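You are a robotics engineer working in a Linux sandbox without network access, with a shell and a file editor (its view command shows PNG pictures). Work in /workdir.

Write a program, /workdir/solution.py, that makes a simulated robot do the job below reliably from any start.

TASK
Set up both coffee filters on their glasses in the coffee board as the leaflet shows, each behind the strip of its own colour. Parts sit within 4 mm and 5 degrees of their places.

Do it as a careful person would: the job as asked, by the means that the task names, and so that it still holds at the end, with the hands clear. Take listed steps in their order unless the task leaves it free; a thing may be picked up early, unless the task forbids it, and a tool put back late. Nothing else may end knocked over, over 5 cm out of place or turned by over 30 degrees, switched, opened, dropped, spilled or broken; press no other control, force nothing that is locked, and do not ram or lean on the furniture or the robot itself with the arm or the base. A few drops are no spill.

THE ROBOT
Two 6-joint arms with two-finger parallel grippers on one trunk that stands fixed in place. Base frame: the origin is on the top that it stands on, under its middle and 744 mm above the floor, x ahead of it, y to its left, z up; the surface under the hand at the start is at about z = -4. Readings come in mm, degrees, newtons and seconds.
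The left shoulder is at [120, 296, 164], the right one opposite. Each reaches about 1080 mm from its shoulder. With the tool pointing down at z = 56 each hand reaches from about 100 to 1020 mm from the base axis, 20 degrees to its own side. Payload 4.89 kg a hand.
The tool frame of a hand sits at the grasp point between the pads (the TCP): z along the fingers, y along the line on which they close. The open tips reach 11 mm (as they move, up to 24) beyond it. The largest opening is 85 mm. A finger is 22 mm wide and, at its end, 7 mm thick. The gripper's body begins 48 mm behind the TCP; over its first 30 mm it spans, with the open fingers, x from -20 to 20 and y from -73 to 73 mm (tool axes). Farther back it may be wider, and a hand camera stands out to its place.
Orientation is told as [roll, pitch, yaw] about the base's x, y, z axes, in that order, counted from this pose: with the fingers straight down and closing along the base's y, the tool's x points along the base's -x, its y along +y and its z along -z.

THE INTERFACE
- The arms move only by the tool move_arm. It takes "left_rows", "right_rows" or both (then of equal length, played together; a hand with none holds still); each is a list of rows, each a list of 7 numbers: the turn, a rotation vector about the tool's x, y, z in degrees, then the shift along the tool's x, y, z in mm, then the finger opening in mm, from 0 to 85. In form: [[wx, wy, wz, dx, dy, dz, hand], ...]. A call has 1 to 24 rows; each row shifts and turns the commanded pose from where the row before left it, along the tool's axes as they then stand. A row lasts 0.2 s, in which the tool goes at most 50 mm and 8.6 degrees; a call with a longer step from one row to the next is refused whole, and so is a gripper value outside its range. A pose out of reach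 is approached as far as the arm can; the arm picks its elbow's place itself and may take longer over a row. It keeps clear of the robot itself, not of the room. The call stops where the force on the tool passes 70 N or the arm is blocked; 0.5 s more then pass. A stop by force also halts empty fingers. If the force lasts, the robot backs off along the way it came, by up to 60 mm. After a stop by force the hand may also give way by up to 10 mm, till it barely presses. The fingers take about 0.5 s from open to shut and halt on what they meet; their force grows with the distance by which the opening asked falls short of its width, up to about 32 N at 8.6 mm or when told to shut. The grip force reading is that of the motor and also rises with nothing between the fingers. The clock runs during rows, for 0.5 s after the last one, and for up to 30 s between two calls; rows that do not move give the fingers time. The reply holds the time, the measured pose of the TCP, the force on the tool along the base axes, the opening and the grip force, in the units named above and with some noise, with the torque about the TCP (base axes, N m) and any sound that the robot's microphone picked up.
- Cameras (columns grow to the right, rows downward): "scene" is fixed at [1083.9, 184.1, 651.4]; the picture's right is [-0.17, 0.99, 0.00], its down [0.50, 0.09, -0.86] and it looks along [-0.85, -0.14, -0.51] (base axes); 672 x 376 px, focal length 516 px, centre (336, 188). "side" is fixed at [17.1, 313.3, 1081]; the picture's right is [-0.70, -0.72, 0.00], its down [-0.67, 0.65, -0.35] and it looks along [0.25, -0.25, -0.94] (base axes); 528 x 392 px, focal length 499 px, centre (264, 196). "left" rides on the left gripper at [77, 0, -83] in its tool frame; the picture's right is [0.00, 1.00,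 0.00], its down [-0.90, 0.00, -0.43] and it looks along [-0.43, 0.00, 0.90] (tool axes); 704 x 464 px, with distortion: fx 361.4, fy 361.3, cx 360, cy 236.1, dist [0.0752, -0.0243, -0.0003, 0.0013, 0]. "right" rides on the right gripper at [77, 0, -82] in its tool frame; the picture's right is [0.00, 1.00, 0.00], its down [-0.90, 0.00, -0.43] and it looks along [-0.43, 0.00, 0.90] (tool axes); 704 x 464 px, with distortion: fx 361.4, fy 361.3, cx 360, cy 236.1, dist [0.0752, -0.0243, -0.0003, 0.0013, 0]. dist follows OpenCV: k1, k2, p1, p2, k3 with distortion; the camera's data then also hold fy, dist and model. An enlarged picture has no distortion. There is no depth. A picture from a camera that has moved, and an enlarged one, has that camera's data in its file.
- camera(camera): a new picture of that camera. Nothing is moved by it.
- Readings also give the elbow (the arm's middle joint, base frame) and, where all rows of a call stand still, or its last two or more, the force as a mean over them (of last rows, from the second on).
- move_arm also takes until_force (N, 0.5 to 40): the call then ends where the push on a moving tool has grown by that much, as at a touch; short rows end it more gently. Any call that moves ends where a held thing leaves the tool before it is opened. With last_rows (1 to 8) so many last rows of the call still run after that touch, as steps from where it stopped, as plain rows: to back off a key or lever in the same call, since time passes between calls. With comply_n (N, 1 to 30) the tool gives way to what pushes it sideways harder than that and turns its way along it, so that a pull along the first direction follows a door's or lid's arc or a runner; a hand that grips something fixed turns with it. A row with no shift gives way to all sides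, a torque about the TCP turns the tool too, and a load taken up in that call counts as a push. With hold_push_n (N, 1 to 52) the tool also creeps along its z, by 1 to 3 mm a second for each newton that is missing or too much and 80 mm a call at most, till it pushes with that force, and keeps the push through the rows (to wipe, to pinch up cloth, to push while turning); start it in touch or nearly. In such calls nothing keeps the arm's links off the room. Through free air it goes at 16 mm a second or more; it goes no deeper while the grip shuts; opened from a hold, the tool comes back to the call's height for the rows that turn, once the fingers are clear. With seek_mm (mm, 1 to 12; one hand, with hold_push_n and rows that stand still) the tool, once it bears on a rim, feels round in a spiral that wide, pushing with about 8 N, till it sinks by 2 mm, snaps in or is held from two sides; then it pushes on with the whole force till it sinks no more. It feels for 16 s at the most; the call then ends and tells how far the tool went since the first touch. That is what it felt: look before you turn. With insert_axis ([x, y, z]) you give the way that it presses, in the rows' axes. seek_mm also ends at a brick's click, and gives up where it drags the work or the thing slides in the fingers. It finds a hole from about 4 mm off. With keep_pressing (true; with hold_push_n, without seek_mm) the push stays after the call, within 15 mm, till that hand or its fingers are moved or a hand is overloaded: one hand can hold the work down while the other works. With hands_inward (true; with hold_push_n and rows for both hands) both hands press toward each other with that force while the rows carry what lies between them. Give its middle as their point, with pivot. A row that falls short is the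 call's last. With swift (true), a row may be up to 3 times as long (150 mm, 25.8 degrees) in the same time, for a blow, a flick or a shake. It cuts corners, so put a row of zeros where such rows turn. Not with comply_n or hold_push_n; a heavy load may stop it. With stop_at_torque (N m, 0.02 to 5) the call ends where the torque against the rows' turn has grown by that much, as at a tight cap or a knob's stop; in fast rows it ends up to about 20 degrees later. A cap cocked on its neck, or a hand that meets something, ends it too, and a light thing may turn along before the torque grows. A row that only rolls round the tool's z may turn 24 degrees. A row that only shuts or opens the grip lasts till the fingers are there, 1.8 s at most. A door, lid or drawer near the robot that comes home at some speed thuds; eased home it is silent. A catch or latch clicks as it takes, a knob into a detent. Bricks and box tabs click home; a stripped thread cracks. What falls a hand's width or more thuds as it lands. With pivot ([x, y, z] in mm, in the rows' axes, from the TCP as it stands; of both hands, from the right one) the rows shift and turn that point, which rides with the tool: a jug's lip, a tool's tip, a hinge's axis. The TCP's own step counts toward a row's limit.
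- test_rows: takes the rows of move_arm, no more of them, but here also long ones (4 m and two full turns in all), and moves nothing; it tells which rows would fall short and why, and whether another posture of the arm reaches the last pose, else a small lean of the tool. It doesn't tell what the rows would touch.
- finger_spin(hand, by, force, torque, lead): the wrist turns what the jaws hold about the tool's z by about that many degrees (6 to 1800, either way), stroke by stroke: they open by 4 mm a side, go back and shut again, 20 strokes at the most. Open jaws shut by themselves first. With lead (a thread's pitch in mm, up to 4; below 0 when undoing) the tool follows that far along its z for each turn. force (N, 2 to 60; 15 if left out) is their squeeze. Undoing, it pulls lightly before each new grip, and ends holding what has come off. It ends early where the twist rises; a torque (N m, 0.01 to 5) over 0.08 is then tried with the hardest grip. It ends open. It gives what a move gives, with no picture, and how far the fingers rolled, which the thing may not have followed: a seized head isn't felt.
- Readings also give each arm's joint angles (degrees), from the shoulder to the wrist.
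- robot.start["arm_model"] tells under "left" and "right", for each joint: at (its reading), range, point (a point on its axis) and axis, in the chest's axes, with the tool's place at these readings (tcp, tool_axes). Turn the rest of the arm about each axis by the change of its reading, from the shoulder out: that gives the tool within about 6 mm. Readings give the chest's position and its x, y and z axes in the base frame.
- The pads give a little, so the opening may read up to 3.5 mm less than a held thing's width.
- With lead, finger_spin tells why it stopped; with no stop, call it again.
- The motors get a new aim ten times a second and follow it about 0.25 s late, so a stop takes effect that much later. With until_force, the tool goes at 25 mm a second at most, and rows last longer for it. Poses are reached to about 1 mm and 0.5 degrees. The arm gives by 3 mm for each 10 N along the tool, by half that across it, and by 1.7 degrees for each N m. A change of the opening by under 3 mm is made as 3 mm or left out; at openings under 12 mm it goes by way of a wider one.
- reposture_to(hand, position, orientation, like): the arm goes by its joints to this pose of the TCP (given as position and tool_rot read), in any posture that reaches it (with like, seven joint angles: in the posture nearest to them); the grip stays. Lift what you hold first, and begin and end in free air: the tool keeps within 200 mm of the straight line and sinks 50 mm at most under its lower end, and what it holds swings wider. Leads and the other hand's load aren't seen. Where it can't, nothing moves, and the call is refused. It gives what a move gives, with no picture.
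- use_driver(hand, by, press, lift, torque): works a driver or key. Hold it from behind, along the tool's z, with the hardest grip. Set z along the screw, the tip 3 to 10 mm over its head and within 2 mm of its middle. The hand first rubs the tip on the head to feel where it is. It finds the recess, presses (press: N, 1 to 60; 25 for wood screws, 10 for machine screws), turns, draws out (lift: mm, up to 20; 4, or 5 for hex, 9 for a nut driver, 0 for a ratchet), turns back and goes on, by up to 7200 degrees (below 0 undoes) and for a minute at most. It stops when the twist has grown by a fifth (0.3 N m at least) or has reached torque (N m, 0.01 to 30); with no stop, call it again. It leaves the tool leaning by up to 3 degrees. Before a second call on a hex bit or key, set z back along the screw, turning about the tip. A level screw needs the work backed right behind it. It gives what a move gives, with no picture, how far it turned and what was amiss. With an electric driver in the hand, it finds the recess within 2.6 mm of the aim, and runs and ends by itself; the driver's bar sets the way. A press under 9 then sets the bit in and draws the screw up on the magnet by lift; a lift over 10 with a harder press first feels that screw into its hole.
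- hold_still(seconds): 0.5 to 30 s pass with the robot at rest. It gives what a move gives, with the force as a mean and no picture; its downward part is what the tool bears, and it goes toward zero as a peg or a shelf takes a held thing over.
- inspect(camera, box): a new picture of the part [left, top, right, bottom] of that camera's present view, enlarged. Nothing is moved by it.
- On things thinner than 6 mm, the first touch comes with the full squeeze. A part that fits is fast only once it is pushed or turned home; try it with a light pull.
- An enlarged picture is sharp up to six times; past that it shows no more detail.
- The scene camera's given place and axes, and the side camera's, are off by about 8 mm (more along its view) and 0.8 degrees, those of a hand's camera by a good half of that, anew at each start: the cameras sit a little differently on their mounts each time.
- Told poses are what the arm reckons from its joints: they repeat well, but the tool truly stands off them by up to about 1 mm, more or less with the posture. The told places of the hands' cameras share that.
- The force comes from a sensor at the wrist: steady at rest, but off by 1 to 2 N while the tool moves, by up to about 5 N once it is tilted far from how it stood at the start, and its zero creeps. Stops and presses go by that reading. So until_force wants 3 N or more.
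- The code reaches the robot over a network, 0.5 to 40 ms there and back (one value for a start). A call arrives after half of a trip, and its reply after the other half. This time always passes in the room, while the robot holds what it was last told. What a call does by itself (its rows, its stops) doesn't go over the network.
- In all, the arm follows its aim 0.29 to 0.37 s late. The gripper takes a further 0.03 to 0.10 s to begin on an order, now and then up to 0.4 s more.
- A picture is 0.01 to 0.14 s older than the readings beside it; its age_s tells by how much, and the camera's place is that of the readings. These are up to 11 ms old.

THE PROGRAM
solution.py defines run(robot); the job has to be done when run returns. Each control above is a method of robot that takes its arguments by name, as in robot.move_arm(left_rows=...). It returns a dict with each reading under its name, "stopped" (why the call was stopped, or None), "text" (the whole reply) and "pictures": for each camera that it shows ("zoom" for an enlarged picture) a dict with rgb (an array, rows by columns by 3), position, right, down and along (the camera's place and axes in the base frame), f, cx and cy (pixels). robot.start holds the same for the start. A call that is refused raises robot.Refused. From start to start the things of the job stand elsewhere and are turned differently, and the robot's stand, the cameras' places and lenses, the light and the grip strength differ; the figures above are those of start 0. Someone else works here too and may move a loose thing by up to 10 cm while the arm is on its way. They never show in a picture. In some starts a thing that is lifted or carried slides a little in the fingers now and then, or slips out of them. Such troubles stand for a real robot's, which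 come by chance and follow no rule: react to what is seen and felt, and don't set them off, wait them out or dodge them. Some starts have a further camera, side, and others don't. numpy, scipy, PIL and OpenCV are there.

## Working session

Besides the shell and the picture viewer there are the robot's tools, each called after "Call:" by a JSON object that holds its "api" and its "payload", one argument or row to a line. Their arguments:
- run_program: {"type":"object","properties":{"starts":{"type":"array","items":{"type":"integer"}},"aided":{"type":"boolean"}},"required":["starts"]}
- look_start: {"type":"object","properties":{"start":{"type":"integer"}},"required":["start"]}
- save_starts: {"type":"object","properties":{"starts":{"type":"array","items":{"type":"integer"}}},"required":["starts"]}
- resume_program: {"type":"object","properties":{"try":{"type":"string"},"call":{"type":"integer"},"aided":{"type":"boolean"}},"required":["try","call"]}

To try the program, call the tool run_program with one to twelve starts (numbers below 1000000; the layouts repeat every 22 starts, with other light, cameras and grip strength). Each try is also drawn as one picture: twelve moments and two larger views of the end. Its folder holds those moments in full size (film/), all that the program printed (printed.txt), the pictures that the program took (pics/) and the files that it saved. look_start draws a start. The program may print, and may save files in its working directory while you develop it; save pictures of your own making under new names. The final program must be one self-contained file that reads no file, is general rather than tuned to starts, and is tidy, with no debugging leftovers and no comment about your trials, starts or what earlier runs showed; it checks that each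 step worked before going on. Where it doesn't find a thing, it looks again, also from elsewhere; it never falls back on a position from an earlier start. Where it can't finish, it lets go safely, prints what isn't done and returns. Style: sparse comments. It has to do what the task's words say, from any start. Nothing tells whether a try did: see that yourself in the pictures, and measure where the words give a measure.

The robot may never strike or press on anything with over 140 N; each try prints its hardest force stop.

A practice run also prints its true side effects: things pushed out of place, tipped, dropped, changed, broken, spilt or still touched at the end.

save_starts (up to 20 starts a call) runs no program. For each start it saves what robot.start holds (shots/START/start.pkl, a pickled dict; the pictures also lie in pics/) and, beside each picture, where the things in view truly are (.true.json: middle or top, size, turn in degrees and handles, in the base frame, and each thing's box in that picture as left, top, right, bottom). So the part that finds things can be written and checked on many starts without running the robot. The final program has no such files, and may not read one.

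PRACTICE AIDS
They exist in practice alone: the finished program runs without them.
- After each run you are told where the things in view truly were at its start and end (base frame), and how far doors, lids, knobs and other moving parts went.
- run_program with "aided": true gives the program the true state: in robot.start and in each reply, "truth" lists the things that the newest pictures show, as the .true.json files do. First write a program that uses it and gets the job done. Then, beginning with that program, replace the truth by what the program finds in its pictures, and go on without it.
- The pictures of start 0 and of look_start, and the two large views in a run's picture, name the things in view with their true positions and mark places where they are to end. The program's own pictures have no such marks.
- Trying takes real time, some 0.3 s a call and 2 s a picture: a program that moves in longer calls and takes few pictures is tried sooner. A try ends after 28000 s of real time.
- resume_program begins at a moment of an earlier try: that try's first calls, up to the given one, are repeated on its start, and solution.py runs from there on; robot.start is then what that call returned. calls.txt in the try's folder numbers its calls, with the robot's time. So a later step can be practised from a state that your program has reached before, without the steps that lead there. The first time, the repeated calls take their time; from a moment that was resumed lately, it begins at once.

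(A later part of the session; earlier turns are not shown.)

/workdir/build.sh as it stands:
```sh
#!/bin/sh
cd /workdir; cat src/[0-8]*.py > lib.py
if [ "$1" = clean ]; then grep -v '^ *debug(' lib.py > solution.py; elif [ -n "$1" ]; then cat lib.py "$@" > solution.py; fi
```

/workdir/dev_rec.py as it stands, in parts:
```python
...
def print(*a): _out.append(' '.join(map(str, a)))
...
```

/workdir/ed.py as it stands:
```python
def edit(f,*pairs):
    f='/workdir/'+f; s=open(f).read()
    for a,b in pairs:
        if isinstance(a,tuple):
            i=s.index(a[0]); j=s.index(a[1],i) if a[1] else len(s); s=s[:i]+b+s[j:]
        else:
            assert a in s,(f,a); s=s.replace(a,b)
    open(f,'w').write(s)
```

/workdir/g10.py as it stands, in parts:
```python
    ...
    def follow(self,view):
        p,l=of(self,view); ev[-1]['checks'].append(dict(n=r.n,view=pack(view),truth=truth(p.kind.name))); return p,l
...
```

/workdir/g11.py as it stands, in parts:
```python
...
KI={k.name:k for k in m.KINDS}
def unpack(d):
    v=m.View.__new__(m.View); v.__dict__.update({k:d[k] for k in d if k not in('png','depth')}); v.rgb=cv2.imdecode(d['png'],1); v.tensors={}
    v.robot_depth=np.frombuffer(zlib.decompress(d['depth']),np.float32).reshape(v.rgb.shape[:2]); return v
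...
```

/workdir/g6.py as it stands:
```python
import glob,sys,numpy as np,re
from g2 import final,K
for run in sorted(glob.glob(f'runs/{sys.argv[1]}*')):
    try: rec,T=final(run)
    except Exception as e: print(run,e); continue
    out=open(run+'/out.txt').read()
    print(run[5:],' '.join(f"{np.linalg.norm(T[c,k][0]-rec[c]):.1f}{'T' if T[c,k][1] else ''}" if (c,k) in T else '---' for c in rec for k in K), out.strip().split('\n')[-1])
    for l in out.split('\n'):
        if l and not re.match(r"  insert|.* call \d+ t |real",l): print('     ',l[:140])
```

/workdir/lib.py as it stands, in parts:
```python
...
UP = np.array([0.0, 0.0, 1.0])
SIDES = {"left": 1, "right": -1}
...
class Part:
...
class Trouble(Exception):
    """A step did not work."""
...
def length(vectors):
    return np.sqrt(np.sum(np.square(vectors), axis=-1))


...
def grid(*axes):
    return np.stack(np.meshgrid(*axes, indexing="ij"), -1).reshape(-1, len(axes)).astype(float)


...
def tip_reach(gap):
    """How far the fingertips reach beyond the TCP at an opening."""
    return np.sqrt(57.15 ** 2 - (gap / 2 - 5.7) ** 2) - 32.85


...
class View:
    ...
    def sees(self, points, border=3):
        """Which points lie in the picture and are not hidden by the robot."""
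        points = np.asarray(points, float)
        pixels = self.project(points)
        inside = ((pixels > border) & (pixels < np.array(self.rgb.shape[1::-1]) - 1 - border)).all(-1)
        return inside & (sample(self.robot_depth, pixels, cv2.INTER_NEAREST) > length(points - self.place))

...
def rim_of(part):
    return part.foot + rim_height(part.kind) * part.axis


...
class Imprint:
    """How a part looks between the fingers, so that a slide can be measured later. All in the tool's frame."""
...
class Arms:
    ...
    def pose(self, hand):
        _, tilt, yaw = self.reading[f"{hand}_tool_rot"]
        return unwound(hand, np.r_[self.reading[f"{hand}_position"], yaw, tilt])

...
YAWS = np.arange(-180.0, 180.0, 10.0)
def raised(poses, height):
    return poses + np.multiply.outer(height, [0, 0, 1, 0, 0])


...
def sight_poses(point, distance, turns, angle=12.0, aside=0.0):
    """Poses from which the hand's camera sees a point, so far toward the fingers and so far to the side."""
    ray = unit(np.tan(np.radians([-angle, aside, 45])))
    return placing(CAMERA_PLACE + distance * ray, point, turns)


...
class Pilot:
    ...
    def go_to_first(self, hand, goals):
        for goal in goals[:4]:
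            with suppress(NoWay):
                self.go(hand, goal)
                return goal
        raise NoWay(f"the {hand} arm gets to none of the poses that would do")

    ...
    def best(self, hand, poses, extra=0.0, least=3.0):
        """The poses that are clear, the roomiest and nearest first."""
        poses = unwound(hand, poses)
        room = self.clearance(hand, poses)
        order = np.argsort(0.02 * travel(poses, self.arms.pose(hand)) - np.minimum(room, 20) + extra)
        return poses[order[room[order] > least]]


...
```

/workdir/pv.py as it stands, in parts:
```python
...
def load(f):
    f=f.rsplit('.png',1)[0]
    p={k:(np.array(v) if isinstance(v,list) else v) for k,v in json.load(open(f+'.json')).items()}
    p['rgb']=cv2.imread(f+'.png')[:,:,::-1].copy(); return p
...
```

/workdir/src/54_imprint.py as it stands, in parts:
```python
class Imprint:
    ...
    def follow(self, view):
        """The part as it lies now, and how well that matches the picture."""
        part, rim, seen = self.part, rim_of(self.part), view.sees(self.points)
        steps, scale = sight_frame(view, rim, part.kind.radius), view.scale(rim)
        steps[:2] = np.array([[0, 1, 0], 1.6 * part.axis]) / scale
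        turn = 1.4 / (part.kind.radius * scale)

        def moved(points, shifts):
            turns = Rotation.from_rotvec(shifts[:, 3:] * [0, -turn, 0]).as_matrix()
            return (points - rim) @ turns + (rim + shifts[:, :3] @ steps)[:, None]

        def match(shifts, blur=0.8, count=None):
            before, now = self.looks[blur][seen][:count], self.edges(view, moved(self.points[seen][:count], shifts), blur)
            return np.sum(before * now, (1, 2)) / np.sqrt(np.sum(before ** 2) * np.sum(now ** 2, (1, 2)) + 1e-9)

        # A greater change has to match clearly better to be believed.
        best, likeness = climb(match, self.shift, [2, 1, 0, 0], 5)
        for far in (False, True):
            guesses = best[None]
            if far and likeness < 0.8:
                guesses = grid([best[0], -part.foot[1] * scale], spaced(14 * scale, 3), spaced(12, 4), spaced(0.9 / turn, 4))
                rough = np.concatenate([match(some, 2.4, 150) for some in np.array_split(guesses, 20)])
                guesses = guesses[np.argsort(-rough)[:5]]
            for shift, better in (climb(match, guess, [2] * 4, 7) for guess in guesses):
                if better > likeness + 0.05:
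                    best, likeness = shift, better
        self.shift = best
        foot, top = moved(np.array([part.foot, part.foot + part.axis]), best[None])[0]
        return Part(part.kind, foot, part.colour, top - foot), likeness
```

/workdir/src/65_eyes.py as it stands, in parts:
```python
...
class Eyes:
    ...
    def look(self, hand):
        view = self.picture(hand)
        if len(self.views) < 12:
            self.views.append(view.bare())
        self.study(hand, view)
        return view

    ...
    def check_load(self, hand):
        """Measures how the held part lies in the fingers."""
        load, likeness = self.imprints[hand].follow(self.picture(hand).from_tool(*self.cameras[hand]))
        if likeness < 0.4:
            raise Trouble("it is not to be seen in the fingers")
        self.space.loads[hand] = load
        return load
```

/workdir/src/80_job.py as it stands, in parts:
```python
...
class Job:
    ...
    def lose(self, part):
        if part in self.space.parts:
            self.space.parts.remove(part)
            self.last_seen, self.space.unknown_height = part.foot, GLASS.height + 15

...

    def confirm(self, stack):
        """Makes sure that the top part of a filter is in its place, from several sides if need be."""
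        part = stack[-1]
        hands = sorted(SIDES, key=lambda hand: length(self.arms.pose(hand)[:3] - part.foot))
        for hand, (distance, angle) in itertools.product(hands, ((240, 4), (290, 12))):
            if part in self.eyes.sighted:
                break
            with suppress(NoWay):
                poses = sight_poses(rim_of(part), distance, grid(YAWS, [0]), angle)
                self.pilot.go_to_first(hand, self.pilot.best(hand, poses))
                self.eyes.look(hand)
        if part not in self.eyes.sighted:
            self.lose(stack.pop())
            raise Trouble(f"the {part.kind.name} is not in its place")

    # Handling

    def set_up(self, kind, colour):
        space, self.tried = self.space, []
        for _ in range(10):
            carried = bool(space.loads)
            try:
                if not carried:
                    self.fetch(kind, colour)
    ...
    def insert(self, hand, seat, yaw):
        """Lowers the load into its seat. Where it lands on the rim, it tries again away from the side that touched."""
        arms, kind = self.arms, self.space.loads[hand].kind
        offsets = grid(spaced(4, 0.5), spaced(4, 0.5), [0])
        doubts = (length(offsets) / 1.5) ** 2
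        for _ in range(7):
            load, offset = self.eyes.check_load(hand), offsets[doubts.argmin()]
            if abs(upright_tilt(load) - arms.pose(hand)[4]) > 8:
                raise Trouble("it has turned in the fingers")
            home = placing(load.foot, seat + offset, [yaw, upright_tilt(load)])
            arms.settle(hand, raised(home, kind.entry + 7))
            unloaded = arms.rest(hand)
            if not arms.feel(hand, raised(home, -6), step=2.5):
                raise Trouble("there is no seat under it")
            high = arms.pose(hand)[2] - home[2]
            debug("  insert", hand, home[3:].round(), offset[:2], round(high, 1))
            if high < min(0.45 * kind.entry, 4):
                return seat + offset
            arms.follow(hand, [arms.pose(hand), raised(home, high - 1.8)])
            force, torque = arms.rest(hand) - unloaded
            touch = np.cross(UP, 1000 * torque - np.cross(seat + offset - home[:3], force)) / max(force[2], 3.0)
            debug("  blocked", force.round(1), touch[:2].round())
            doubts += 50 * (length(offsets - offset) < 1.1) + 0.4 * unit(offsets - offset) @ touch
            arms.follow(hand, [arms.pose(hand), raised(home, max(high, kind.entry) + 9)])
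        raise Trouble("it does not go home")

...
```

```bash
cd /workdir && OMP_NUM_THREADS=1 python g11.py
```

```text
glass 110 lat [0.6 1.2 1.6] ax [0.4 0.8 1.2] like [0.79 0.81 0.87]
plate 107 lat [0.5 1.5 2.1] ax [0.3 1.  6.5] like [0.7  0.82 0.94]
chamber 96 lat [0.6 1.2 2.1] ax [0.3 1.  1.4] like [0.89 0.91 0.95]
press 99 lat [0.5 1.7 4. ] ax [ 0.4  2.4 35.6] like [0.54 0.68 0.89]
lid 95 lat [0.7 1.3 1.8] ax [0.3 1.  2.1] like [0.82 0.88 0.96]
021_start219 276 press silver [-8.8 -1.6 34.2] [ 0.8  0.1 -0.3] 35.6 4.0 0.54 -0.0 3
021_start219 262 press silver [-8.7 -1.5 33.7] [ 0.2 -0.2  0.4] 34.2 3.3 0.56 3.0 0
015_start92 245 press silver [ 0.6 -0.4  8.3] [-0.   0.4  0.4] 7.7 2.2 0.68 14.9 0
015_start92 253 press silver [0.8 0.2 7.4] [-0.1  0.5  0.8] 6.4 2.1 0.7 0.1 15
020_start210 472 press silver [-7.4  0.8  8.7] [0.4 0.4 0.1] 11.4 2.6 0.75 2.0 0
021_start218 148 plate silver [-3.7  0.4  6.3] [-1.1 -1.5  0.2] 6.5 2.1 0.72 -0.2 2
021_start218 162 plate silver [-2.9  0.1  5. ] [-1.4 -1.7  0.7] 4.5 2.0 0.7 -0.4 2
015_start92 168 chamber silver [-0.  -0.1  0.7] [ 2.  -0.2  1.2] 0.5 2.1 0.92 0.0 1
015_start92 343 lid gold [-0.   0.1 -0.2] [ 1.2 -1.2  1. ] 1.2 1.8 0.94 0.1 1
015_start92 141 plate gold [0.  0.2 0.3] [-0.6 -1.4  0.8] 0.5 1.7 0.93 -0.3 0
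015_start98 279 press gold [-0.  -0.1 -0. ] [-0.3 -1.8  0.3] 0.3 1.7 0.88 0.1 1
015_start103 77 glass  [-0.  -2.3  0.4] [ 1.2 -3.2  0.7] 0.3 1.6 0.82 0.3 0
37
```

```bash
cd /workdir && (OMP_NUM_THREADS=1 timeout 400 python g10.py runs/013_start49 runs/013_start0 &  OMP_NUM_THREADS=1 timeout 400 python g10.py runs/013_start53 runs/013_start47; wait) 2>&1 | grep -c Error; cp src/54_imprint.py /tmp/54.bak; python - <<'E'
from ed import edit
edit('src/54_imprint.py',
('''            return np.sum(before * now, (1, 2)) / np.sqrt(np.sum(before ** 2) * np.sum(now ** 2, (1, 2)) + 1e-9)
''','''            alike = np.sum(before * now, (1, 2)) / np.sqrt(np.sum(before ** 2) * np.sum(now ** 2, (1, 2)) + 1e-9)
            return alike - length(shifts * [0, 0.02 / scale, 0.02 / scale, 0.4 * turn])
'''))
E
./build.sh;  OMP_NUM_THREADS=1 python g11.py
```

```text
2
glass 110 lat [0.6 1.2 1.6] ax [0.3 0.9 1.3] like [0.67 0.8  0.86]
plate 107 lat [0.5 1.4 1.6] ax [0.3 0.9 1.6] like [0.67 0.81 0.93]
chamber 96 lat [0.6 1.2 2.1] ax [0.3 0.9 1.3] like [0.8  0.9  0.94]
press 99 lat [0.5 1.3 1.7] ax [0.4 1.1 1.5] like [0.45 0.63 0.89]
lid 95 lat [0.7 1.3 1.8] ax [0.4 0.9 2. ] like [0.81 0.88 0.96]
021_start218 148 plate silver [-1.2 -0.2 -0.8] [-1.1 -1.5  0.2] 0.8 1.4 0.72 6.5 2
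021_start218 162 plate silver [-1.2 -0.5 -0.8] [-1.4 -1.7  0.7] 1.4 1.4 0.67 6.3 2
015_start92 168 chamber silver [-0.  -0.1  0.7] [ 2.  -0.2  1.2] 0.5 2.1 0.91 0.0 1
015_start92 343 lid gold [0.  0.1 0. ] [ 1.2 -1.2  1. ] 1.0 1.8 0.94 0.1 1
015_start98 279 press gold [-0.  -0.1 -0. ] [-0.3 -1.8  0.3] 0.3 1.7 0.88 0.1 1
015_start103 77 glass  [-0.  -2.2  0.3] [ 1.2 -3.2  0.7] 0.4 1.6 0.82 0.3 0
015_start92 141 plate gold [0.  0.1 0.3] [-0.6 -1.4  0.8] 0.5 1.6 0.93 -0.3 0
015_start92 245 press silver [-0.  -1.2  0. ] [-0.   0.4  0.4] 0.4 1.6 0.62 -0.3 0
015_start92 313 lid silver [ 0.  -0.5 -0. ] [0.6 0.9 0.9] 0.8 1.6 0.88 0.4 0
021_start213 113 plate silver [0.  0.4 0.3] [1.6 0.9 0.5] 0.2 1.6 0.84 0.2 0
021_start213 197 chamber gold [-0.   0.5  0.1] [1.3 1.4 0.7] 0.6 1.6 0.93 -0.1 1
021_start214 325 lid gold [-1.3  0.2  1.5] [0.5 0.2 0.4] 1.4 1.6 0.92 0.4 0
37
```

```bash
cd /workdir && python - <<'E'
from ed import edit
edit('src/54_imprint.py',
('''            return alike - length(shifts * [0, 0.02 / scale, 0.02 / scale, 0.4 * turn])
''','''            return alike - length(shifts * [0, 0.02 / scale, 0.02 / scale, 0.7 * turn])
'''))
E
./build.sh;  OMP_NUM_THREADS=1 python g11.py | head -9
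```

```text
glass 110 lat [0.6 1.2 1.6] ax [0.3 0.9 1.3] like [0.67 0.8  0.86]
plate 107 lat [0.5 1.5 1.7] ax [0.3 0.9 2.8] like [0.64 0.81 0.93]
chamber 96 lat [0.6 1.2 2.1] ax [0.3 0.9 1.3] like [0.8  0.9  0.94]
press 99 lat [0.5 1.3 1.7] ax [0.4 1.1 1.5] like [0.45 0.63 0.89]
lid 95 lat [0.7 1.3 1.8] ax [0.4 0.9 2. ] like [0.81 0.88 0.96]
015_start92 168 chamber silver [-0.  -0.1  0.7] [ 2.  -0.2  1.2] 0.5 2.1 0.91 0.0 1
015_start92 343 lid gold [0.  0.1 0. ] [ 1.2 -1.2  1. ] 1.0 1.8 0.94 0.1 1
015_start98 279 press gold [-0.  -0.1 -0. ] [-0.3 -1.8  0.3] 0.3 1.7 0.88 0.1 1
021_start218 148 plate silver [-1.8 -0.   3. ] [-1.1 -1.5  0.2] 2.8 1.7 0.65 -0.2 2
```

```bash
cd /workdir && cat > g12.py <<'E'
from g11 import *
def one(f):
    res=[]; rng=np.random.default_rng(len(f))
    for e in pickle.load(open(f,'rb')):
        c=e['checks'][-1]
        if not e['truth'] or e['truth'][1]>5 or not c['truth'] or m.length(c['truth'][0]-e['truth'][0])>2: continue
        p=m.Part(KI[e['kind']],e['foot'],e['colour'],e['axis']); I=m.Imprint(unpack(e['view']),p)
        v=unpack(c['view']); s=rng.uniform(-12,12); t=s*p.axis+[rng.normal(0,1.2),0,0]; v.told_place=v.told_place+t
        q,l=I.follow(v); err=q.middle-p.middle-t; err[1]=0; ax=err@p.axis
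        res.append(dict(f=f[5:-4],n=c['n'],kind=e['kind'],col=e['colour'],t=t.round(1),ax=round(abs(ax),1),lat=round(m.length(err-ax*p.axis),1),l=round(l,2)))
    return res
with Pool(2) as P: R=sum(P.map(one,sorted(glob.glob('held/*.pkl')),1),[])
for k in KI:
    r=[x for x in R if x['kind']==k]; print(k,len(r),'lat',np.percentile([x['lat'] for x in r],[50,95,100]).round(1),'ax',np.percentile([x['ax'] for x in r],[50,95,100]).round(1),'like',np.percentile([x['l'] for x in r],[0,5,50]).round(2))
for x in sorted(R,key=lambda x:-max(x['ax']/2,x['lat']))[:6]: print(*x.values())
E
OMP_NUM_THREADS=1 python g12.py
```

```text
glass 54 lat [0.3 1.3 2. ] ax [0.5 1.8 4.5] like [0.71 0.73 0.8 ]
plate 53 lat [0.2 0.9 1.3] ax [0.4 1.  2.2] like [0.74 0.77 0.86]
chamber 49 lat [0.3 1.1 1.3] ax [0.6 1.6 1.9] like [0.79 0.8  0.84]
press 51 lat [ 0.7  5.4 12.3] ax [ 1.4 28.  58. ] like [0.29 0.53 0.73]
lid 51 lat [0.4 1.5 1.5] ax [0.9 3.  3.6] like [0.73 0.76 0.83]
020_start210 479 press silver [  4.    0.  -10.3] 58.0 4.0 0.29
015_start101 221 press silver [ -1.9   0.1 -11.8] 32.2 10.3 0.58
021_start215 228 press silver [  0.2  -0.  -11.6] 29.2 5.2 0.57
015_start100 269 press gold [  0.2   0.  -11.7] 26.7 5.7 0.73
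021_start220 224 press silver [ -1.9  -0.  -11.8] 1.2 12.3 0.48
021_start219 276 press silver [  0.2  -0.1 -11.6] 11.5 1.9 0.49
```

```bash
cd /workdir && python - <<'E'
from ed import edit
edit('g12.py',("v.told_place=v.told_place+t","sn=v.sees(I.points); v.sees=lambda p:sn; v.told_place=v.told_place+t"))
E
OMP_NUM_THREADS=1 python g12.py
```

```text
glass 54 lat [0.3 1.9 2. ] ax [0.6 3.3 4.3] like [0.69 0.72 0.79]
plate 53 lat [0.2 0.9 1.3] ax [0.4 1.  1.6] like [0.74 0.77 0.85]
chamber 49 lat [0.3 1.1 1.3] ax [0.7 1.6 1.8] like [0.78 0.8  0.84]
press 51 lat [ 0.5  5.6 10.7] ax [ 0.9 25.8 79.1] like [0.29 0.56 0.75]
lid 51 lat [0.4 1.5 1.5] ax [0.8 2.7 3.1] like [0.73 0.76 0.83]
020_start210 479 press silver [  4.    0.  -10.3] 79.1 5.8 0.29
015_start101 221 press silver [ -1.9   0.1 -11.8] 32.4 10.7 0.57
021_start212 234 press silver [ -2.    0.1 -11.8] 26.3 9.4 0.55
015_start100 269 press gold [  0.2   0.  -11.7] 25.4 5.4 0.66
021_start219 276 press silver [  0.2  -0.1 -11.6] 11.5 1.9 0.52
015_start101 251 press gold [ 2.7  0.  -8.4] 7.9 1.1 0.84
```

```bash
cd /workdir && python - <<'E'
from ed import edit
edit('src/54_imprint.py',
('''            return alike - length(shifts * [0, 0.02 / scale, 0.02 / scale, 0.7 * turn])
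''','''            slides = moved(pinch[None], shifts)[:, 0] - pinch
            return alike - length(np.c_[slides * [0.02, 0, 0.012], 0.7 * turn * shifts[:, 3]])
'''),
('''        turn = 1.4 / (part.kind.radius * scale)
''','''        turn, pinch = 1.4 / (part.kind.radius * scale), (tip_reach(part.kind.width) - 6) * UP
'''))
E
./build.sh;  OMP_NUM_THREADS=1 python g11.py | head -9; OMP_NUM_THREADS=1 python g12.py
```

```text
glass 110 lat [0.6 1.2 1.6] ax [0.3 0.9 1.3] like [0.68 0.8  0.86]
plate 107 lat [0.5 1.4 1.6] ax [0.3 0.9 1.7] like [0.72 0.81 0.93]
chamber 96 lat [0.6 1.2 2.1] ax [0.3 0.9 1.3] like [0.81 0.9  0.94]
press 99 lat [0.5 1.3 1.7] ax [0.4 1.1 1.5] like [0.45 0.63 0.89]
lid 95 lat [0.6 1.2 1.8] ax [0.3 0.9 2. ] like [0.81 0.88 0.96]
015_start92 168 chamber silver [-0.  -0.1  0.7] [ 2.  -0.2  1.2] 0.5 2.1 0.91 0.0 1
015_start92 343 lid gold [0.  0.1 0. ] [ 1.2 -1.2  1. ] 1.0 1.8 0.94 0.1 1
015_start98 279 press gold [-0.  -0.1 -0. ] [-0.3 -1.8  0.3] 0.3 1.7 0.88 0.1 1
015_start103 77 glass  [-0.  -2.2  0.3] [ 1.2 -3.2  0.7] 0.4 1.6 0.82 0.3 0
glass 54 lat [0.8 2.  3.2] ax [0.9 4.2 4.7] like [0.69 0.72 0.77]
plate 53 lat [0.3 1.3 1.7] ax [0.4 1.3 2.2] like [0.75 0.76 0.85]
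chamber 49 lat [0.8 1.4 1.7] ax [1.  1.7 1.8] like [0.78 0.79 0.84]
press 51 lat [0.6 1.4 1.9] ax [ 1.2  5.4 11.5] like [0.46 0.64 0.78]
lid 51 lat [0.5 1.5 1.5] ax [ 0.8  2.9 11.2] like [0.66 0.74 0.84]
021_start219 276 press silver [  0.2  -0.1 -11.6] 11.5 1.9 0.52
021_start219 377 lid silver [  5.3   0.  -10.2] 11.2 0.1 0.66
015_start101 251 press gold [ 2.7  0.  -8.4] 7.9 1.1 0.84
021_start213 82 glass  [ 2.  0. -5.] 2.9 3.2 0.79
015_start92 253 press silver [ 1.9 -0.  -4.6] 5.4 1.1 0.62
020_start210 479 press silver [  4.    0.  -10.3] 5.4 1.0 0.46
```

```bash
cd /workdir && python - <<'E'
from ed import edit
edit('src/54_imprint.py',
('''            return alike - length(np.c_[slides * [0.02, 0, 0.012], 0.7 * turn * shifts[:, 3]])
''','''            return alike - (1 - alike) * length(np.c_[slides * [0.06, 0, 0.036], 2.2 * turn * shifts[:, 3]])
'''))
E
./build.sh;  OMP_NUM_THREADS=1 python g11.py | head -8; OMP_NUM_THREADS=1 python g12.py
```

```text
glass 110 lat [0.6 1.2 1.6] ax [0.3 0.8 1.2] like [0.72 0.8  0.86]
plate 107 lat [0.5 1.4 1.7] ax [0.3 0.9 1.7] like [0.73 0.81 0.94]
chamber 96 lat [0.6 1.2 2.1] ax [0.3 1.  1.4] like [0.88 0.91 0.95]
press 99 lat [0.5 1.3 1.7] ax [0.4 1.  1.6] like [0.45 0.63 0.89]
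lid 95 lat [0.7 1.3 1.8] ax [0.4 1.  2.1] like [0.81 0.88 0.96]
015_start92 168 chamber silver [-0.  -0.1  0.6] [ 2.  -0.2  1.2] 0.5 2.1 0.91 0.0 1
015_start92 343 lid gold [-0.   0.1 -0.1] [ 1.2 -1.2  1. ] 1.1 1.8 0.94 0.1 1
015_start92 141 plate gold [0.  0.2 0.3] [-0.6 -1.4  0.8] 0.5 1.7 0.93 -0.3 0
glass 54 lat [0.3 1.7 2. ] ax [0.6 1.8 4.3] like [0.73 0.77 0.82]
plate 53 lat [0.2 0.9 1.4] ax [0.4 1.  2. ] like [0.76 0.79 0.9 ]
chamber 49 lat [0.5 1.1 1.3] ax [0.7 1.5 1.8] like [0.84 0.86 0.92]
press 51 lat [0.5 1.4 1.9] ax [ 0.9  5.6 11.5] like [0.43 0.65 0.84]
lid 51 lat [0.4 1.5 1.7] ax [0.9 3.  4.6] like [0.76 0.83 0.9 ]
021_start219 276 press silver [  0.2  -0.1 -11.6] 11.5 1.9 0.52
015_start101 251 press gold [ 2.7  0.  -8.4] 7.9 1.1 0.85
020_start210 479 press silver [  4.    0.  -10.3] 5.7 1.1 0.43
015_start92 253 press silver [ 1.9 -0.  -4.6] 5.4 1.1 0.62
015_start90 316 lid gold [ 0.  -0.  -7.5] 4.6 1.7 0.83
020_start208 200 glass  [ 2.1 -0.  -5. ] 4.3 2.0 0.77
```

```bash
cd /workdir && python - <<'E'
from ed import edit
edit('src/80_job.py',
 (('    def confirm(self','    # Handling'),'''    def confirm(self, stack):
        """Makes sure that the top part of a filter is in its place, from several sides if need be."""
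        part, misses = stack[-1], 0
        hands = sorted(SIDES, key=lambda hand: length(self.arms.pose(hand)[:3] - part.foot))
        for hand, (distance, angle) in itertools.product(hands, ((240, 22), (300, 18))):
            if part in self.eyes.sighted:
                return
            with suppress(NoWay):
                poses = sight_poses(rim_of(part), distance, grid(YAWS, [0]), angle)
                self.pilot.go_to_first(hand, self.pilot.best(hand, poses))
                self.eyes.look(hand)
                misses += part in self.eyes.missed
        if misses and part not in self.eyes.sighted:
            self.lose(stack.pop())
            raise Trouble("it is not in its place")

'''),
 ("raised(home, -6), step=2.5","raised(home, -14), step=2.5"),
 ("min(0.45 * kind.entry, 4)","min(0.45 * kind.entry, 12)"))
edit('src/65_eyes.py',("likeness < 0.4","likeness < 0.3"))
E
./build.sh dev_rec.py; sed -n 24,60p src/54_imprint.py
```

```text
        tensor = sample(view.slopes(blur), view.project(points))
        return tensor[..., 1:] / (tensor[..., :1] + 4 * FAINT ** 2) ** 0.85

    def follow(self, view):
        """The part as it lies now, and how well that matches the picture."""
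        part, rim, seen = self.part, rim_of(self.part), view.sees(self.points)
        steps, scale = sight_frame(view, rim, part.kind.radius), view.scale(rim)
        steps[:2] = np.array([[0, 1, 0], 1.6 * part.axis]) / scale
        turn, pinch = 1.4 / (part.kind.radius * scale), (tip_reach(part.kind.width) - 6) * UP

        def moved(points, shifts):
            turns = Rotation.from_rotvec(shifts[:, 3:] * [0, -turn, 0]).as_matrix()
            return (points - rim) @ turns + (rim + shifts[:, :3] @ steps)[:, None]

        def match(shifts, blur=0.8, count=None):
            before, now = self.looks[blur][seen][:count], self.edges(view, moved(self.points[seen][:count], shifts), blur)
            alike = np.sum(before * now, (1, 2)) / np.sqrt(np.sum(before ** 2) * np.sum(now ** 2, (1, 2)) + 1e-9)
            slides = moved(pinch[None], shifts)[:, 0] - pinch
            return alike - (1 - alike) * length(np.c_[slides * [0.06, 0, 0.036], 2.2 * turn * shifts[:, 3]])

        # A greater change has to match clearly better to be believed.
        best, likeness = climb(match, self.shift, [2, 1, 0, 0], 5)
        for far in (False, True):
            guesses = best[None]
            if far and likeness < 0.8:
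                guesses = grid([best[0], -part.foot[1] * scale], spaced(14 * scale, 3), spaced(12, 4), spaced(0.9 / turn, 4))
                rough = np.concatenate([match(some, 2.4, 150) for some in np.array_split(guesses, 20)])
                guesses = guesses[np.argsort(-rough)[:5]]
            for shift, better in (climb(match, guess, [2] * 4, 7) for guess in guesses):
                if better > likeness + 0.05:
                    best, likeness = shift, better
        self.shift = best
        foot, top = moved(np.array([part.foot, part.foot + part.axis]), best[None])[0]
        return Part(part.kind, foot, part.colour, top - foot), likeness
```

Call:
{"api": "run_program", "payload": {
  "starts": [216,218,222,223,224,225,226,227,228,229],
  "aided": true
}}

```text
start 216: the program ran to its end; ended at 484 s after 375 calls; force stops 0; side effects: none; picture: runs/022_start216/film.png
truly, at the start (base frame, mm): coffee glass middle [447.0, 216.0, 30.0], turned 180.0 degrees; silver filter plate middle [-45.0, 106.0, 3.0], turned 46.0 degrees; silver filter chamber middle [516.0, 467.0, 20.0], turned -149.0 degrees; silver filter press middle [113.0, 140.0, 9.0], turned -72.0 degrees; silver filter lid middle [617.0, 240.0, 6.0], turned 100.0 degrees; coffee glass middle [224.0, 71.0, 30.0], turned -131.0 degrees; gold filter plate middle [387.0, 408.0, 3.0], turned 157.0 degrees; gold filter chamber middle [-181.0, 40.0, 20.0], turned 117.0 degrees; gold filter press middle [493.0, 339.0, 9.0], turned 58.0 degrees; gold filter lid middle [105.0, -24.0, 6.0], turned 38.0 degrees; coffee filter leaflet middle [454.0, -6.0, 126.0], turned -147.0 degrees; coffee board middle [267.0, 238.0, 4.0], turned -145.0 degrees
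truly, at the end (base frame, mm): coffee glass middle [319.0, 276.0, 42.0], turned -116.0 degrees; silver filter plate middle [319.0, 275.0, 81.0], turned 9.0 degrees; silver filter chamber middle [320.0, 276.0, 110.0], turned -108.0 degrees; silver filter lid middle [321.0, 275.0, 145.0], turned 110.0 degrees; coffee glass middle [214.0, 199.0, 42.0], turned -124.0 degrees; gold filter plate middle [214.0, 200.0, 81.0], turned -93.0 degrees; gold filter chamber middle [215.0, 200.0, 110.0], turned 162.0 degrees; gold filter press middle [214.0, 199.0, 117.0], turned 84.0 degrees; gold filter lid middle [214.0, 199.0, 145.0], turned -17.0 degrees; coffee board middle [267.0, 238.0, 4.0], turned -145.0 degrees; coffee filter leaflet middle [454.0, -6.0, 126.0], turned -147.0 degrees

start 218: the program ran to its end; ended at 468 s after 353 calls; force stops 0; side effects: none; picture: runs/022_start218/film.png
truly, at the start (base frame, mm): coffee glass middle [281.0, 122.0, 30.0], turned 37.0 degrees; silver filter plate middle [126.0, -583.0, 3.0], turned 42.0 degrees; silver filter chamber middle [387.0, 28.0, 20.0], turned -117.0 degrees; silver filter press middle [310.0, -410.0, 8.0], turned -41.0 degrees; silver filter lid middle [316.0, 225.0, 6.0], turned -19.0 degrees; coffee glass middle [121.0, -274.0, 30.0], turned 75.0 degrees; gold filter plate middle [507.0, 229.0, 3.0], turned -33.0 degrees; gold filter chamber middle [363.0, -141.0, 20.0], turned -117.0 degrees; gold filter press middle [131.0, 99.0, 8.0], turned -63.0 degrees; gold filter lid middle [313.0, -316.0, 6.0], turned -154.0 degrees; coffee filter leaflet middle [522.0, -214.0, 125.0], turned -104.0 degrees; coffee board middle [217.0, -78.0, 3.0], turned -104.0 degrees
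truly, at the end (base frame, mm): coffee glass middle [232.0, -15.0, 42.0], turned 102.0 degrees; silver filter plate middle [233.0, -15.0, 81.0], turned 2.0 degrees; silver filter chamber middle [232.0, -16.0, 110.0], turned -126.0 degrees; silver filter press middle [233.0, -15.0, 116.0], turned -70.0 degrees; silver filter lid middle [232.0, -16.0, 145.0], turned 0.0 degrees; coffee glass middle [200.0, -142.0, 42.0], turned 45.0 degrees; gold filter plate middle [200.0, -143.0, 81.0], turned 28.0 degrees; gold filter chamber middle [200.0, -143.0, 110.0], turned -126.0 degrees; gold filter press middle [200.0, -143.0, 116.0], turned -22.0 degrees; gold filter lid middle [201.0, -142.0, 145.0], turned 127.0 degrees; coffee board middle [217.0, -78.0, 3.0], turned -104.0 degrees; coffee filter leaflet middle [522.0, -214.0, 125.0], turned -104.0 degrees

start 222: the program ran to its end; ended at 426 s after 342 calls; force stops 0; side effects: none; picture: runs/022_start222/film.png
truly, at the start (base frame, mm): coffee glass middle [281.0, 137.0, 31.0], turned -57.0 degrees; silver filter plate middle [451.0, -212.0, 4.0], turned 68.0 degrees; silver filter chamber middle [377.0, 170.0, 21.0], turned -24.0 degrees; silver filter press middle [389.0, -453.0, 9.0], turned 38.0 degrees; silver filter lid middle [236.0, 422.0, 7.0], turned 80.0 degrees; coffee glass middle [276.0, -275.0, 31.0], turned 13.0 degrees; gold filter plate middle [148.0, 150.0, 4.0], turned -66.0 degrees; gold filter chamber middle [442.0, -89.0, 21.0], turned 40.0 degrees; gold filter press middle [274.0, 302.0, 9.0], turned 128.0 degrees; gold filter lid middle [371.0, -349.0, 7.0], turned 97.0 degrees; coffee filter leaflet middle [628.0, 18.0, 126.0], turned -85.0 degrees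; coffee board middle [297.0, -56.0, 4.0], turned -81.0 degrees
truly, at the end (base frame, mm): coffee glass middle [288.0, 8.0, 43.0], turned 3.0 degrees; silver filter plate middle [287.0, 8.0, 82.0], turned 58.0 degrees; silver filter chamber middle [287.0, 7.0, 111.0], turned 46.0 degrees; silver filter press middle [286.0, 7.0, 117.0], turned 58.0 degrees; silver filter lid middle [287.0, 7.0, 146.0], turned 160.0 degrees; coffee glass middle [308.0, -121.0, 43.0], turned -48.0 degrees; gold filter plate middle [309.0, -121.0, 82.0], turned 79.0 degrees; gold filter chamber middle [309.0, -120.0, 111.0], turned 29.0 degrees; gold filter press middle [309.0, -120.0, 117.0], turned 178.0 degrees; gold filter lid middle [308.0, -121.0, 146.0], turned 47.0 degrees; coffee board middle [297.0, -56.0, 4.0], turned -81.0 degrees; coffee filter leaflet middle [628.0, 18.0, 126.0], turned -85.0 degrees

start 223: the program ran to its end; ended at 510 s after 377 calls; force stops 0; side effects: none; picture: runs/022_start223/film.png
truly, at the start (base frame, mm): coffee glass middle [395.0, 44.0, 32.0], turned -97.0 degrees; silver filter plate middle [-45.0, -337.0, 5.0], turned -13.0 degrees; silver filter chamber middle [130.0, 218.0, 22.0], turned -39.0 degrees; silver filter press middle [204.0, -398.0, 11.0], turned 74.0 degrees; silver filter lid middle [15.0, 120.0, 8.0], turned 72.0 degrees; coffee glass middle [229.0, -285.0, 32.0], turned -1.0 degrees; gold filter plate middle [216.0, 357.0, 5.0], turned 159.0 degrees; gold filter chamber middle [290.0, -197.0, 22.0], turned 156.0 degrees; gold filter press middle [340.0, 199.0, 11.0], turned 109.0 degrees; gold filter lid middle [128.0, -311.0, 8.0], turned -154.0 degrees; coffee filter leaflet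 middle [522.0, -148.0, 127.0], turned -110.0 degrees; coffee board middle [195.0, -51.0, 6.0], turned -104.0 degrees
truly, at the end (base frame, mm): coffee glass middle [210.0, 11.0, 44.0], turned -130.0 degrees; silver filter plate middle [211.0, 11.0, 83.0], turned -73.0 degrees; silver filter chamber middle [211.0, 11.0, 112.0], turned -29.0 degrees; silver filter press middle [212.0, 10.0, 119.0], turned 70.0 degrees; silver filter lid middle [211.0, 10.0, 147.0], turned 122.0 degrees; coffee glass middle [181.0, -114.0, 44.0], turned 59.0 degrees; gold filter plate middle [180.0, -115.0, 83.0], turned 89.0 degrees; gold filter chamber middle [180.0, -115.0, 112.0], turned 156.0 degrees; gold filter press middle [181.0, -115.0, 119.0], turned 45.0 degrees; gold filter lid middle [180.0, -115.0, 147.0], turned -113.0 degrees; coffee board middle [195.0, -51.0, 6.0], turned -104.0 degrees; coffee filter leaflet middle [522.0, -148.0, 127.0], turned -110.0 degrees

start 224: the program ran to its end; ended at 467 s after 349 calls; force stops 0; side effects: none; picture: runs/022_start224/film.png
truly, at the start (base frame, mm): coffee glass middle [364.0, 183.0, 37.0], turned -118.0 degrees; silver filter plate middle [187.0, -279.0, 10.0], turned 150.0 degrees; silver filter chamber middle [407.0, -50.0, 27.0], turned -172.0 degrees; silver filter press middle [97.0, -78.0, 15.0], turned -36.0 degrees; silver filter lid middle [222.0, 396.0, 13.0], turned 36.0 degrees; coffee glass middle [443.0, -162.0, 37.0], turned 99.0 degrees; gold filter plate middle [25.0, 240.0, 10.0], turned 16.0 degrees; gold filter chamber middle [421.0, -312.0, 27.0], turned -2.0 degrees; gold filter press middle [89.0, 145.0, 15.0], turned 4.0 degrees; gold filter lid middle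 [382.0, -428.0, 13.0], turned 32.0 degrees; coffee filter leaflet middle [573.0, 98.0, 132.0], turned -85.0 degrees; coffee board middle [254.0, -3.0, 10.0], turned -84.0 degrees
truly, at the end (base frame, mm): coffee glass middle [247.0, 62.0, 49.0], turned -148.0 degrees; silver filter plate middle [247.0, 63.0, 88.0], turned 16.0 degrees; silver filter chamber middle [247.0, 62.0, 117.0], turned 126.0 degrees; silver filter press middle [247.0, 62.0, 123.0], turned -57.0 degrees; silver filter lid middle [247.0, 61.0, 152.0], turned 126.0 degrees; coffee glass middle [260.0, -68.0, 49.0], turned 79.0 degrees; gold filter plate middle [261.0, -68.0, 88.0], turned 45.0 degrees; gold filter chamber middle [260.0, -67.0, 117.0], turned -120.0 degrees; gold filter press middle [261.0, -68.0, 123.0], turned 114.0 degrees; gold filter lid middle [261.0, -67.0, 152.0], turned -9.0 degrees; coffee board middle [254.0, -3.0, 10.0], turned -84.0 degrees; coffee filter leaflet middle [573.0, 98.0, 132.0], turned -85.0 degrees

start 225: the program ran to its end; ended at 428 s after 337 calls; force stops 0; side effects: none; picture: runs/022_start225/film.png
truly, at the start (base frame, mm): coffee glass middle [340.0, 76.0, 31.0], turned -133.0 degrees; silver filter plate middle [97.0, -253.0, 4.0], turned 135.0 degrees; silver filter chamber middle [103.0, 212.0, 21.0], turned -175.0 degrees; silver filter press middle [1.0, -122.0, 9.0], turned -157.0 degrees; silver filter lid middle [440.0, 347.0, 7.0], turned -40.0 degrees; coffee glass middle [260.0, -184.0, 31.0], turned -98.0 degrees; gold filter plate middle [194.0, 425.0, 4.0], turned -48.0 degrees; gold filter chamber middle [355.0, -123.0, 21.0], turned 108.0 degrees; gold filter press middle [413.0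, 219.0, 9.0], turned -142.0 degrees; gold filter lid middle [231.0, -413.0, 7.0], turned -130.0 degrees; coffee filter leaflet middle [551.0, -74.0, 126.0], turned -94.0 degrees; coffee board middle [201.0, -5.0, 4.0], turned -94.0 degrees
truly, at the end (base frame, mm): coffee glass middle [206.0, 60.0, 43.0], turned -114.0 degrees; silver filter plate middle [206.0, 60.0, 82.0], turned 95.0 degrees; silver filter chamber middle [206.0, 60.0, 111.0], turned 145.0 degrees; silver filter press middle [207.0, 60.0, 117.0], turned -77.0 degrees; silver filter lid middle [205.0, 60.0, 146.0], turned -40.0 degrees; coffee glass middle [198.0, -70.0, 43.0], turned -69.0 degrees; gold filter plate middle [198.0, -71.0, 82.0], turned -29.0 degrees; gold filter chamber middle [198.0, -72.0, 111.0], turned 38.0 degrees; gold filter press middle [198.0, -72.0, 117.0], turned -163.0 degrees; gold filter lid middle [198.0, -71.0, 146.0], turned 160.0 degrees; coffee board middle [201.0, -5.0, 4.0], turned -94.0 degrees; coffee filter leaflet middle [551.0, -74.0, 126.0], turned -94.0 degrees

start 226: the program ran to its end; ended at 438 s after 335 calls; force stops 0; side effects: none; picture: runs/022_start226/film.png
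truly, at the start (base frame, mm): coffee glass middle [338.0, 118.0, 32.0], turned 32.0 degrees; silver filter plate middle [165.0, -520.0, 5.0], turned 31.0 degrees; silver filter chamber middle [466.0, 145.0, 22.0], turned 174.0 degrees; silver filter press middle [170.0, -338.0, 10.0], turned -176.0 degrees; silver filter lid middle [273.0, 287.0, 8.0], turned -156.0 degrees; coffee glass middle [286.0, -319.0, 32.0], turned 119.0 degrees; gold filter plate middle [149.0, 120.0, 5.0], turned 10.0 degrees; gold filter chamber middle [418.0, -328.0, 22.0], turned -115.0 degrees; gold filter press middle [453.0, 300.0, 10.0], turned -83.0 degrees; gold filter lid middle [294.0, -501.0, 8.0], turned -144.0 degrees
truly, at the end (base frame, mm): coffee glass middle [271.0, -44.0, 44.0], turned 63.0 degrees; silver filter plate middle [272.0, -43.0, 83.0], turned -29.0 degrees; silver filter chamber middle [272.0, -43.0, 112.0], turned -135.0 degrees; silver filter press middle [272.0, -43.0, 118.0], turned 177.0 degrees; silver filter lid middle [272.0, -44.0, 147.0], turned -137.0 degrees; coffee glass middle [269.0, -173.0, 44.0], turned 59.0 degrees; gold filter plate middle [270.0, -172.0, 83.0], turned -30.0 degrees; gold filter chamber middle [269.0, -172.0, 112.0], turned -116.0 degrees; gold filter lid middle [270.0, -172.0, 147.0], turned 151.0 degrees; coffee board middle [270.0, -109.0, 5.0], turned -91.0 degrees; coffee filter leaflet middle [595.0, -176.0, 127.0], turned -92.0 degrees

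start 227: the program ran to its end; ended at 675 s after 467 calls; force stops 0; side effects: none; picture: runs/022_start227/film.png
truly, at the start (base frame, mm): coffee glass middle [294.0, 152.0, 29.0], turned -115.0 degrees; silver filter plate middle [186.0, -297.0, 2.0], turned -11.0 degrees; silver filter chamber middle [457.0, 238.0, 19.0], turned 126.0 degrees; silver filter press middle [129.0, -81.0, 7.0], turned -13.0 degrees; silver filter lid middle [99.0, 26.0, 5.0], turned 161.0 degrees; coffee glass middle [317.0, -235.0, 29.0], turned -105.0 degrees; gold filter plate middle [298.0, 308.0, 2.0], turned 155.0 degrees; gold filter chamber middle [318.0, -500.0, 19.0], turned -94.0 degrees; gold filter press middle [174.0, 213.0, 7.0], turned 26.0 degrees; gold filter lid middle [158.0, -203.0, 5.0], turned -90.0 degrees; coffee filter leaflet middle [531.0, -79.0, 124.0], turned -79.0 degrees; coffee board middle [277.0, -41.0, 2.0], turned -93.0 degrees
truly, at the end (base frame, mm): coffee glass middle [280.0, 22.0, 41.0], turned -172.0 degrees; silver filter plate middle [280.0, 23.0, 80.0], turned -10.0 degrees; silver filter chamber middle [280.0, 23.0, 109.0], turned 156.0 degrees; silver filter press middle [281.0, 24.0, 115.0], turned -33.0 degrees; silver filter lid middle [99.0, 26.0, 5.0], turned 161.0 degrees; coffee glass middle [272.0, -107.0, 41.0], turned -105.0 degrees; gold filter plate middle [273.0, -106.0, 80.0], turned -64.0 degrees; gold filter chamber middle [274.0, -105.0, 109.0], turned 147.0 degrees; gold filter press middle [274.0, -105.0, 115.0], turned 146.0 degrees; gold filter lid middle [158.0, -203.0, 5.0], turned -90.0 degrees

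start 228: the program ran to its end; ended at 482 s after 354 calls; force stops 0; side effects: none; picture: runs/022_start228/film.png
truly, at the start (base frame, mm): coffee glass middle [363.0, 110.0, 37.0], turned -91.0 degrees; silver filter plate middle [333.0, -403.0, 10.0], turned -19.0 degrees; silver filter chamber middle [192.0, 414.0, 27.0], turned 38.0 degrees; silver filter press middle [156.0, -140.0, 15.0], turned 17.0 degrees; silver filter lid middle [420.0, 272.0, 13.0], turned 39.0 degrees; coffee glass middle [366.0, -278.0, 37.0], turned -94.0 degrees; gold filter plate middle [231.0, 134.0, 10.0], turned -117.0 degrees; gold filter chamber middle [424.0, -97.0, 27.0], turned -179.0 degrees; gold filter press middle [462.0, -3.0, 15.0], turned 111.0 degrees; gold filter lid middle [189.0, -290.0, 13.0], turned 61.0 degrees; coffee filter leaflet middle [634.0, 49.0, 132.0], turned -89.0 degrees
truly, at the end (base frame, mm): coffee glass middle [294.0, -18.0, 49.0], turned -121.0 degrees; silver filter plate middle [294.0, -18.0, 88.0], turned -81.0 degrees; silver filter chamber middle [295.0, -18.0, 117.0], turned 14.0 degrees; silver filter press middle [294.0, -18.0, 123.0], turned 76.0 degrees; silver filter lid middle [294.0, -18.0, 152.0], turned 30.0 degrees; coffee glass middle [296.0, -148.0, 49.0], turned -94.0 degrees; gold filter plate middle [297.0, -147.0, 88.0], turned -147.0 degrees; gold filter chamber middle [296.0, -148.0, 117.0], turned 121.0 degrees; gold filter press middle [296.0, -149.0, 123.0], turned 81.0 degrees; gold filter lid middle [296.0, -148.0, 152.0], turned 86.0 degrees; coffee board middle [295.0, -83.0, 10.0], turned -89.0 degrees; coffee filter leaflet middle [634.0, 49.0, 132.0], turned -89.0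 degrees

start 229: the program ran to its end; ended at 469 s after 359 calls; force stops 0; side effects: none; picture: runs/022_start229/film.png
truly, at the start (base frame, mm): coffee glass middle [241.0, 176.0, 37.0], turned -139.0 degrees; silver filter plate middle [-106.0, -249.0, 10.0], turned -151.0 degrees; silver filter chamber middle [277.0, 420.0, 27.0], turned -50.0 degrees; silver filter press middle [67.0, -266.0, 15.0], turned 175.0 degrees; silver filter lid middle [373.0, 318.0, 13.0], turned 168.0 degrees; coffee glass middle [270.0, -254.0, 37.0], turned 173.0 degrees; gold filter plate middle [334.0, 12.0, 10.0], turned -28.0 degrees; gold filter chamber middle [182.0, -321.0, 27.0], turned -177.0 degrees; gold filter press middle [90.0, 283.0, 15.0], turned 96.0 degrees; gold filter lid middle [186.0, -221.0, 13.0], turned 151.0 degrees; coffee filter leaflet middle [535.0, -116.0, 132.0], turned -103.0 degrees; coffee board middle [187.0, -33.0, 10.0], turned -102.0 degrees
truly, at the end (base frame, mm): coffee glass middle [200.0, 30.0, 49.0], turned -78.0 degrees; silver filter plate middle [200.0, 31.0, 88.0], turned -81.0 degrees; silver filter chamber middle [200.0, 32.0, 117.0], turned -70.0 degrees; silver filter press middle [200.0, 32.0, 123.0], turned 165.0 degrees; silver filter lid middle [200.0, 32.0, 152.0], turned 168.0 degrees; coffee glass middle [173.0, -96.0, 49.0], turned 83.0 degrees; gold filter plate middle [173.0, -96.0, 88.0], turned -118.0 degrees; gold filter chamber middle [173.0, -95.0, 117.0], turned -168.0 degrees; gold filter press middle [172.0, -95.0, 123.0], turned 77.0 degrees; gold filter lid middle [173.0, -96.0, 152.0], turned 111.0 degrees; coffee board middle [187.0, -33.0, 10.0], turned -102.0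 degrees; coffee filter leaflet middle [535.0, -116.0, 132.0], turned -103.0 degrees
```

```bash
cd /workdir && python g6.py 022
```

```text
022_start216 1.4 1.3 0.8 0.8 0.8 1.7 0.8 1.4 1.7 1.7 real 458 cpu 52
        blocked [-0.9 -0.9  3.8] [20. -6.]
        blocked [-1.3 -3.1  4.5] [29. 31.]
        # 264 move_arm ['heard: thud', 'stopped in row 13 (left hand): the held thing left the tool; the commanded pose is now the measured one']
      The press of the gold filter: it slipped out of the fingers.
022_start218 0.7 0.3 1.3 0.3 1.3 1.6 2.3 2.3 2.3 1.0 real 433 cpu 49
022_start222 1.2 0.3 1.2 1.5 1.2 1.2 2.0 1.8 1.8 1.2 real 390 cpu 41
      The plate of the gold filter: the fingers met something on the way down.
      The plate of the gold filter: it is not where it was.
022_start223 1.3 1.1 1.1 2.4 2.1 1.7 1.2 1.2 2.0 1.2 real 470 cpu 47
        blocked [ 0.1  0.  -0.3] [-6.  3.]
        blocked [-0.1  0.5 -0.3] [9. 5.]
      The chamber of the gold filter: the fingers did not close on it.
      The chamber of the gold filter: it is not where it was.
        # 210 test_rows ["right hand would fall short: row 9, 10, 11, 12, 13, 14, 15, 16, 17, 18, 19, 20, 21, 22, 23, 24 (row 9: the arm would mee
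        # 343 test_rows ["left hand would fall short: row 20, 21, 22, 23, 24 (row 20: the arm would meet the robot's body; short by 6.0 mm and 0.0
022_start224 0.4 1.4 0.4 0.4 0.7 0.9 0.4 1.0 0.4 0.7 real 427 cpu 41
      The chamber of the silver filter: it is not where it was.
      The chamber of the silver filter: it is not where it was.
        # 197 move_arm ['stopped in row 8 (right hand): the held thing left the tool; the commanded pose is now the measured one']
      The chamber of the gold filter: it slipped out of the fingers.
022_start225 0.5 0.5 0.5 1.5 0.6 1.5 1.9 2.6 2.6 1.9 real 397 cpu 41
022_start226 0.1 1.3 1.3 1.3 0.9 1.0 2.3 2.0 1.0 2.3 real 414 cpu 42
        # 209 test_rows ["left hand would fall short: row 24 (row 24: the arm would meet the robot's body; short by 13.0 mm and 0.0 degrees; no cl
022_start227 2.0 1.0 1.0 0.6 --- 1.9 0.6 1.0 1.0 --- real 592 cpu 91
      The glass of the silver filter: it is not where it was.
      The glass of the silver filter: it is not where it was.
      The press of the gold filter: it is not in its place.
      Stopped: the press of the gold filter is nowhere to be seen. Not in place: the press of the gold filter, the lid of the silver filter, the l
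022_start228 0.1 0.1 1.1 0.1 0.1 0.1 1.3 0.1 1.0 0.1 real 433 cpu 47
022_start229 0.8 0.7 1.5 1.5 1.5 0.8 0.8 1.7 2.2 0.8 real 434 cpu 45
      The plate of the silver filter: the fingers did not close on it.
      The plate of the silver filter: it is not where it was.
```

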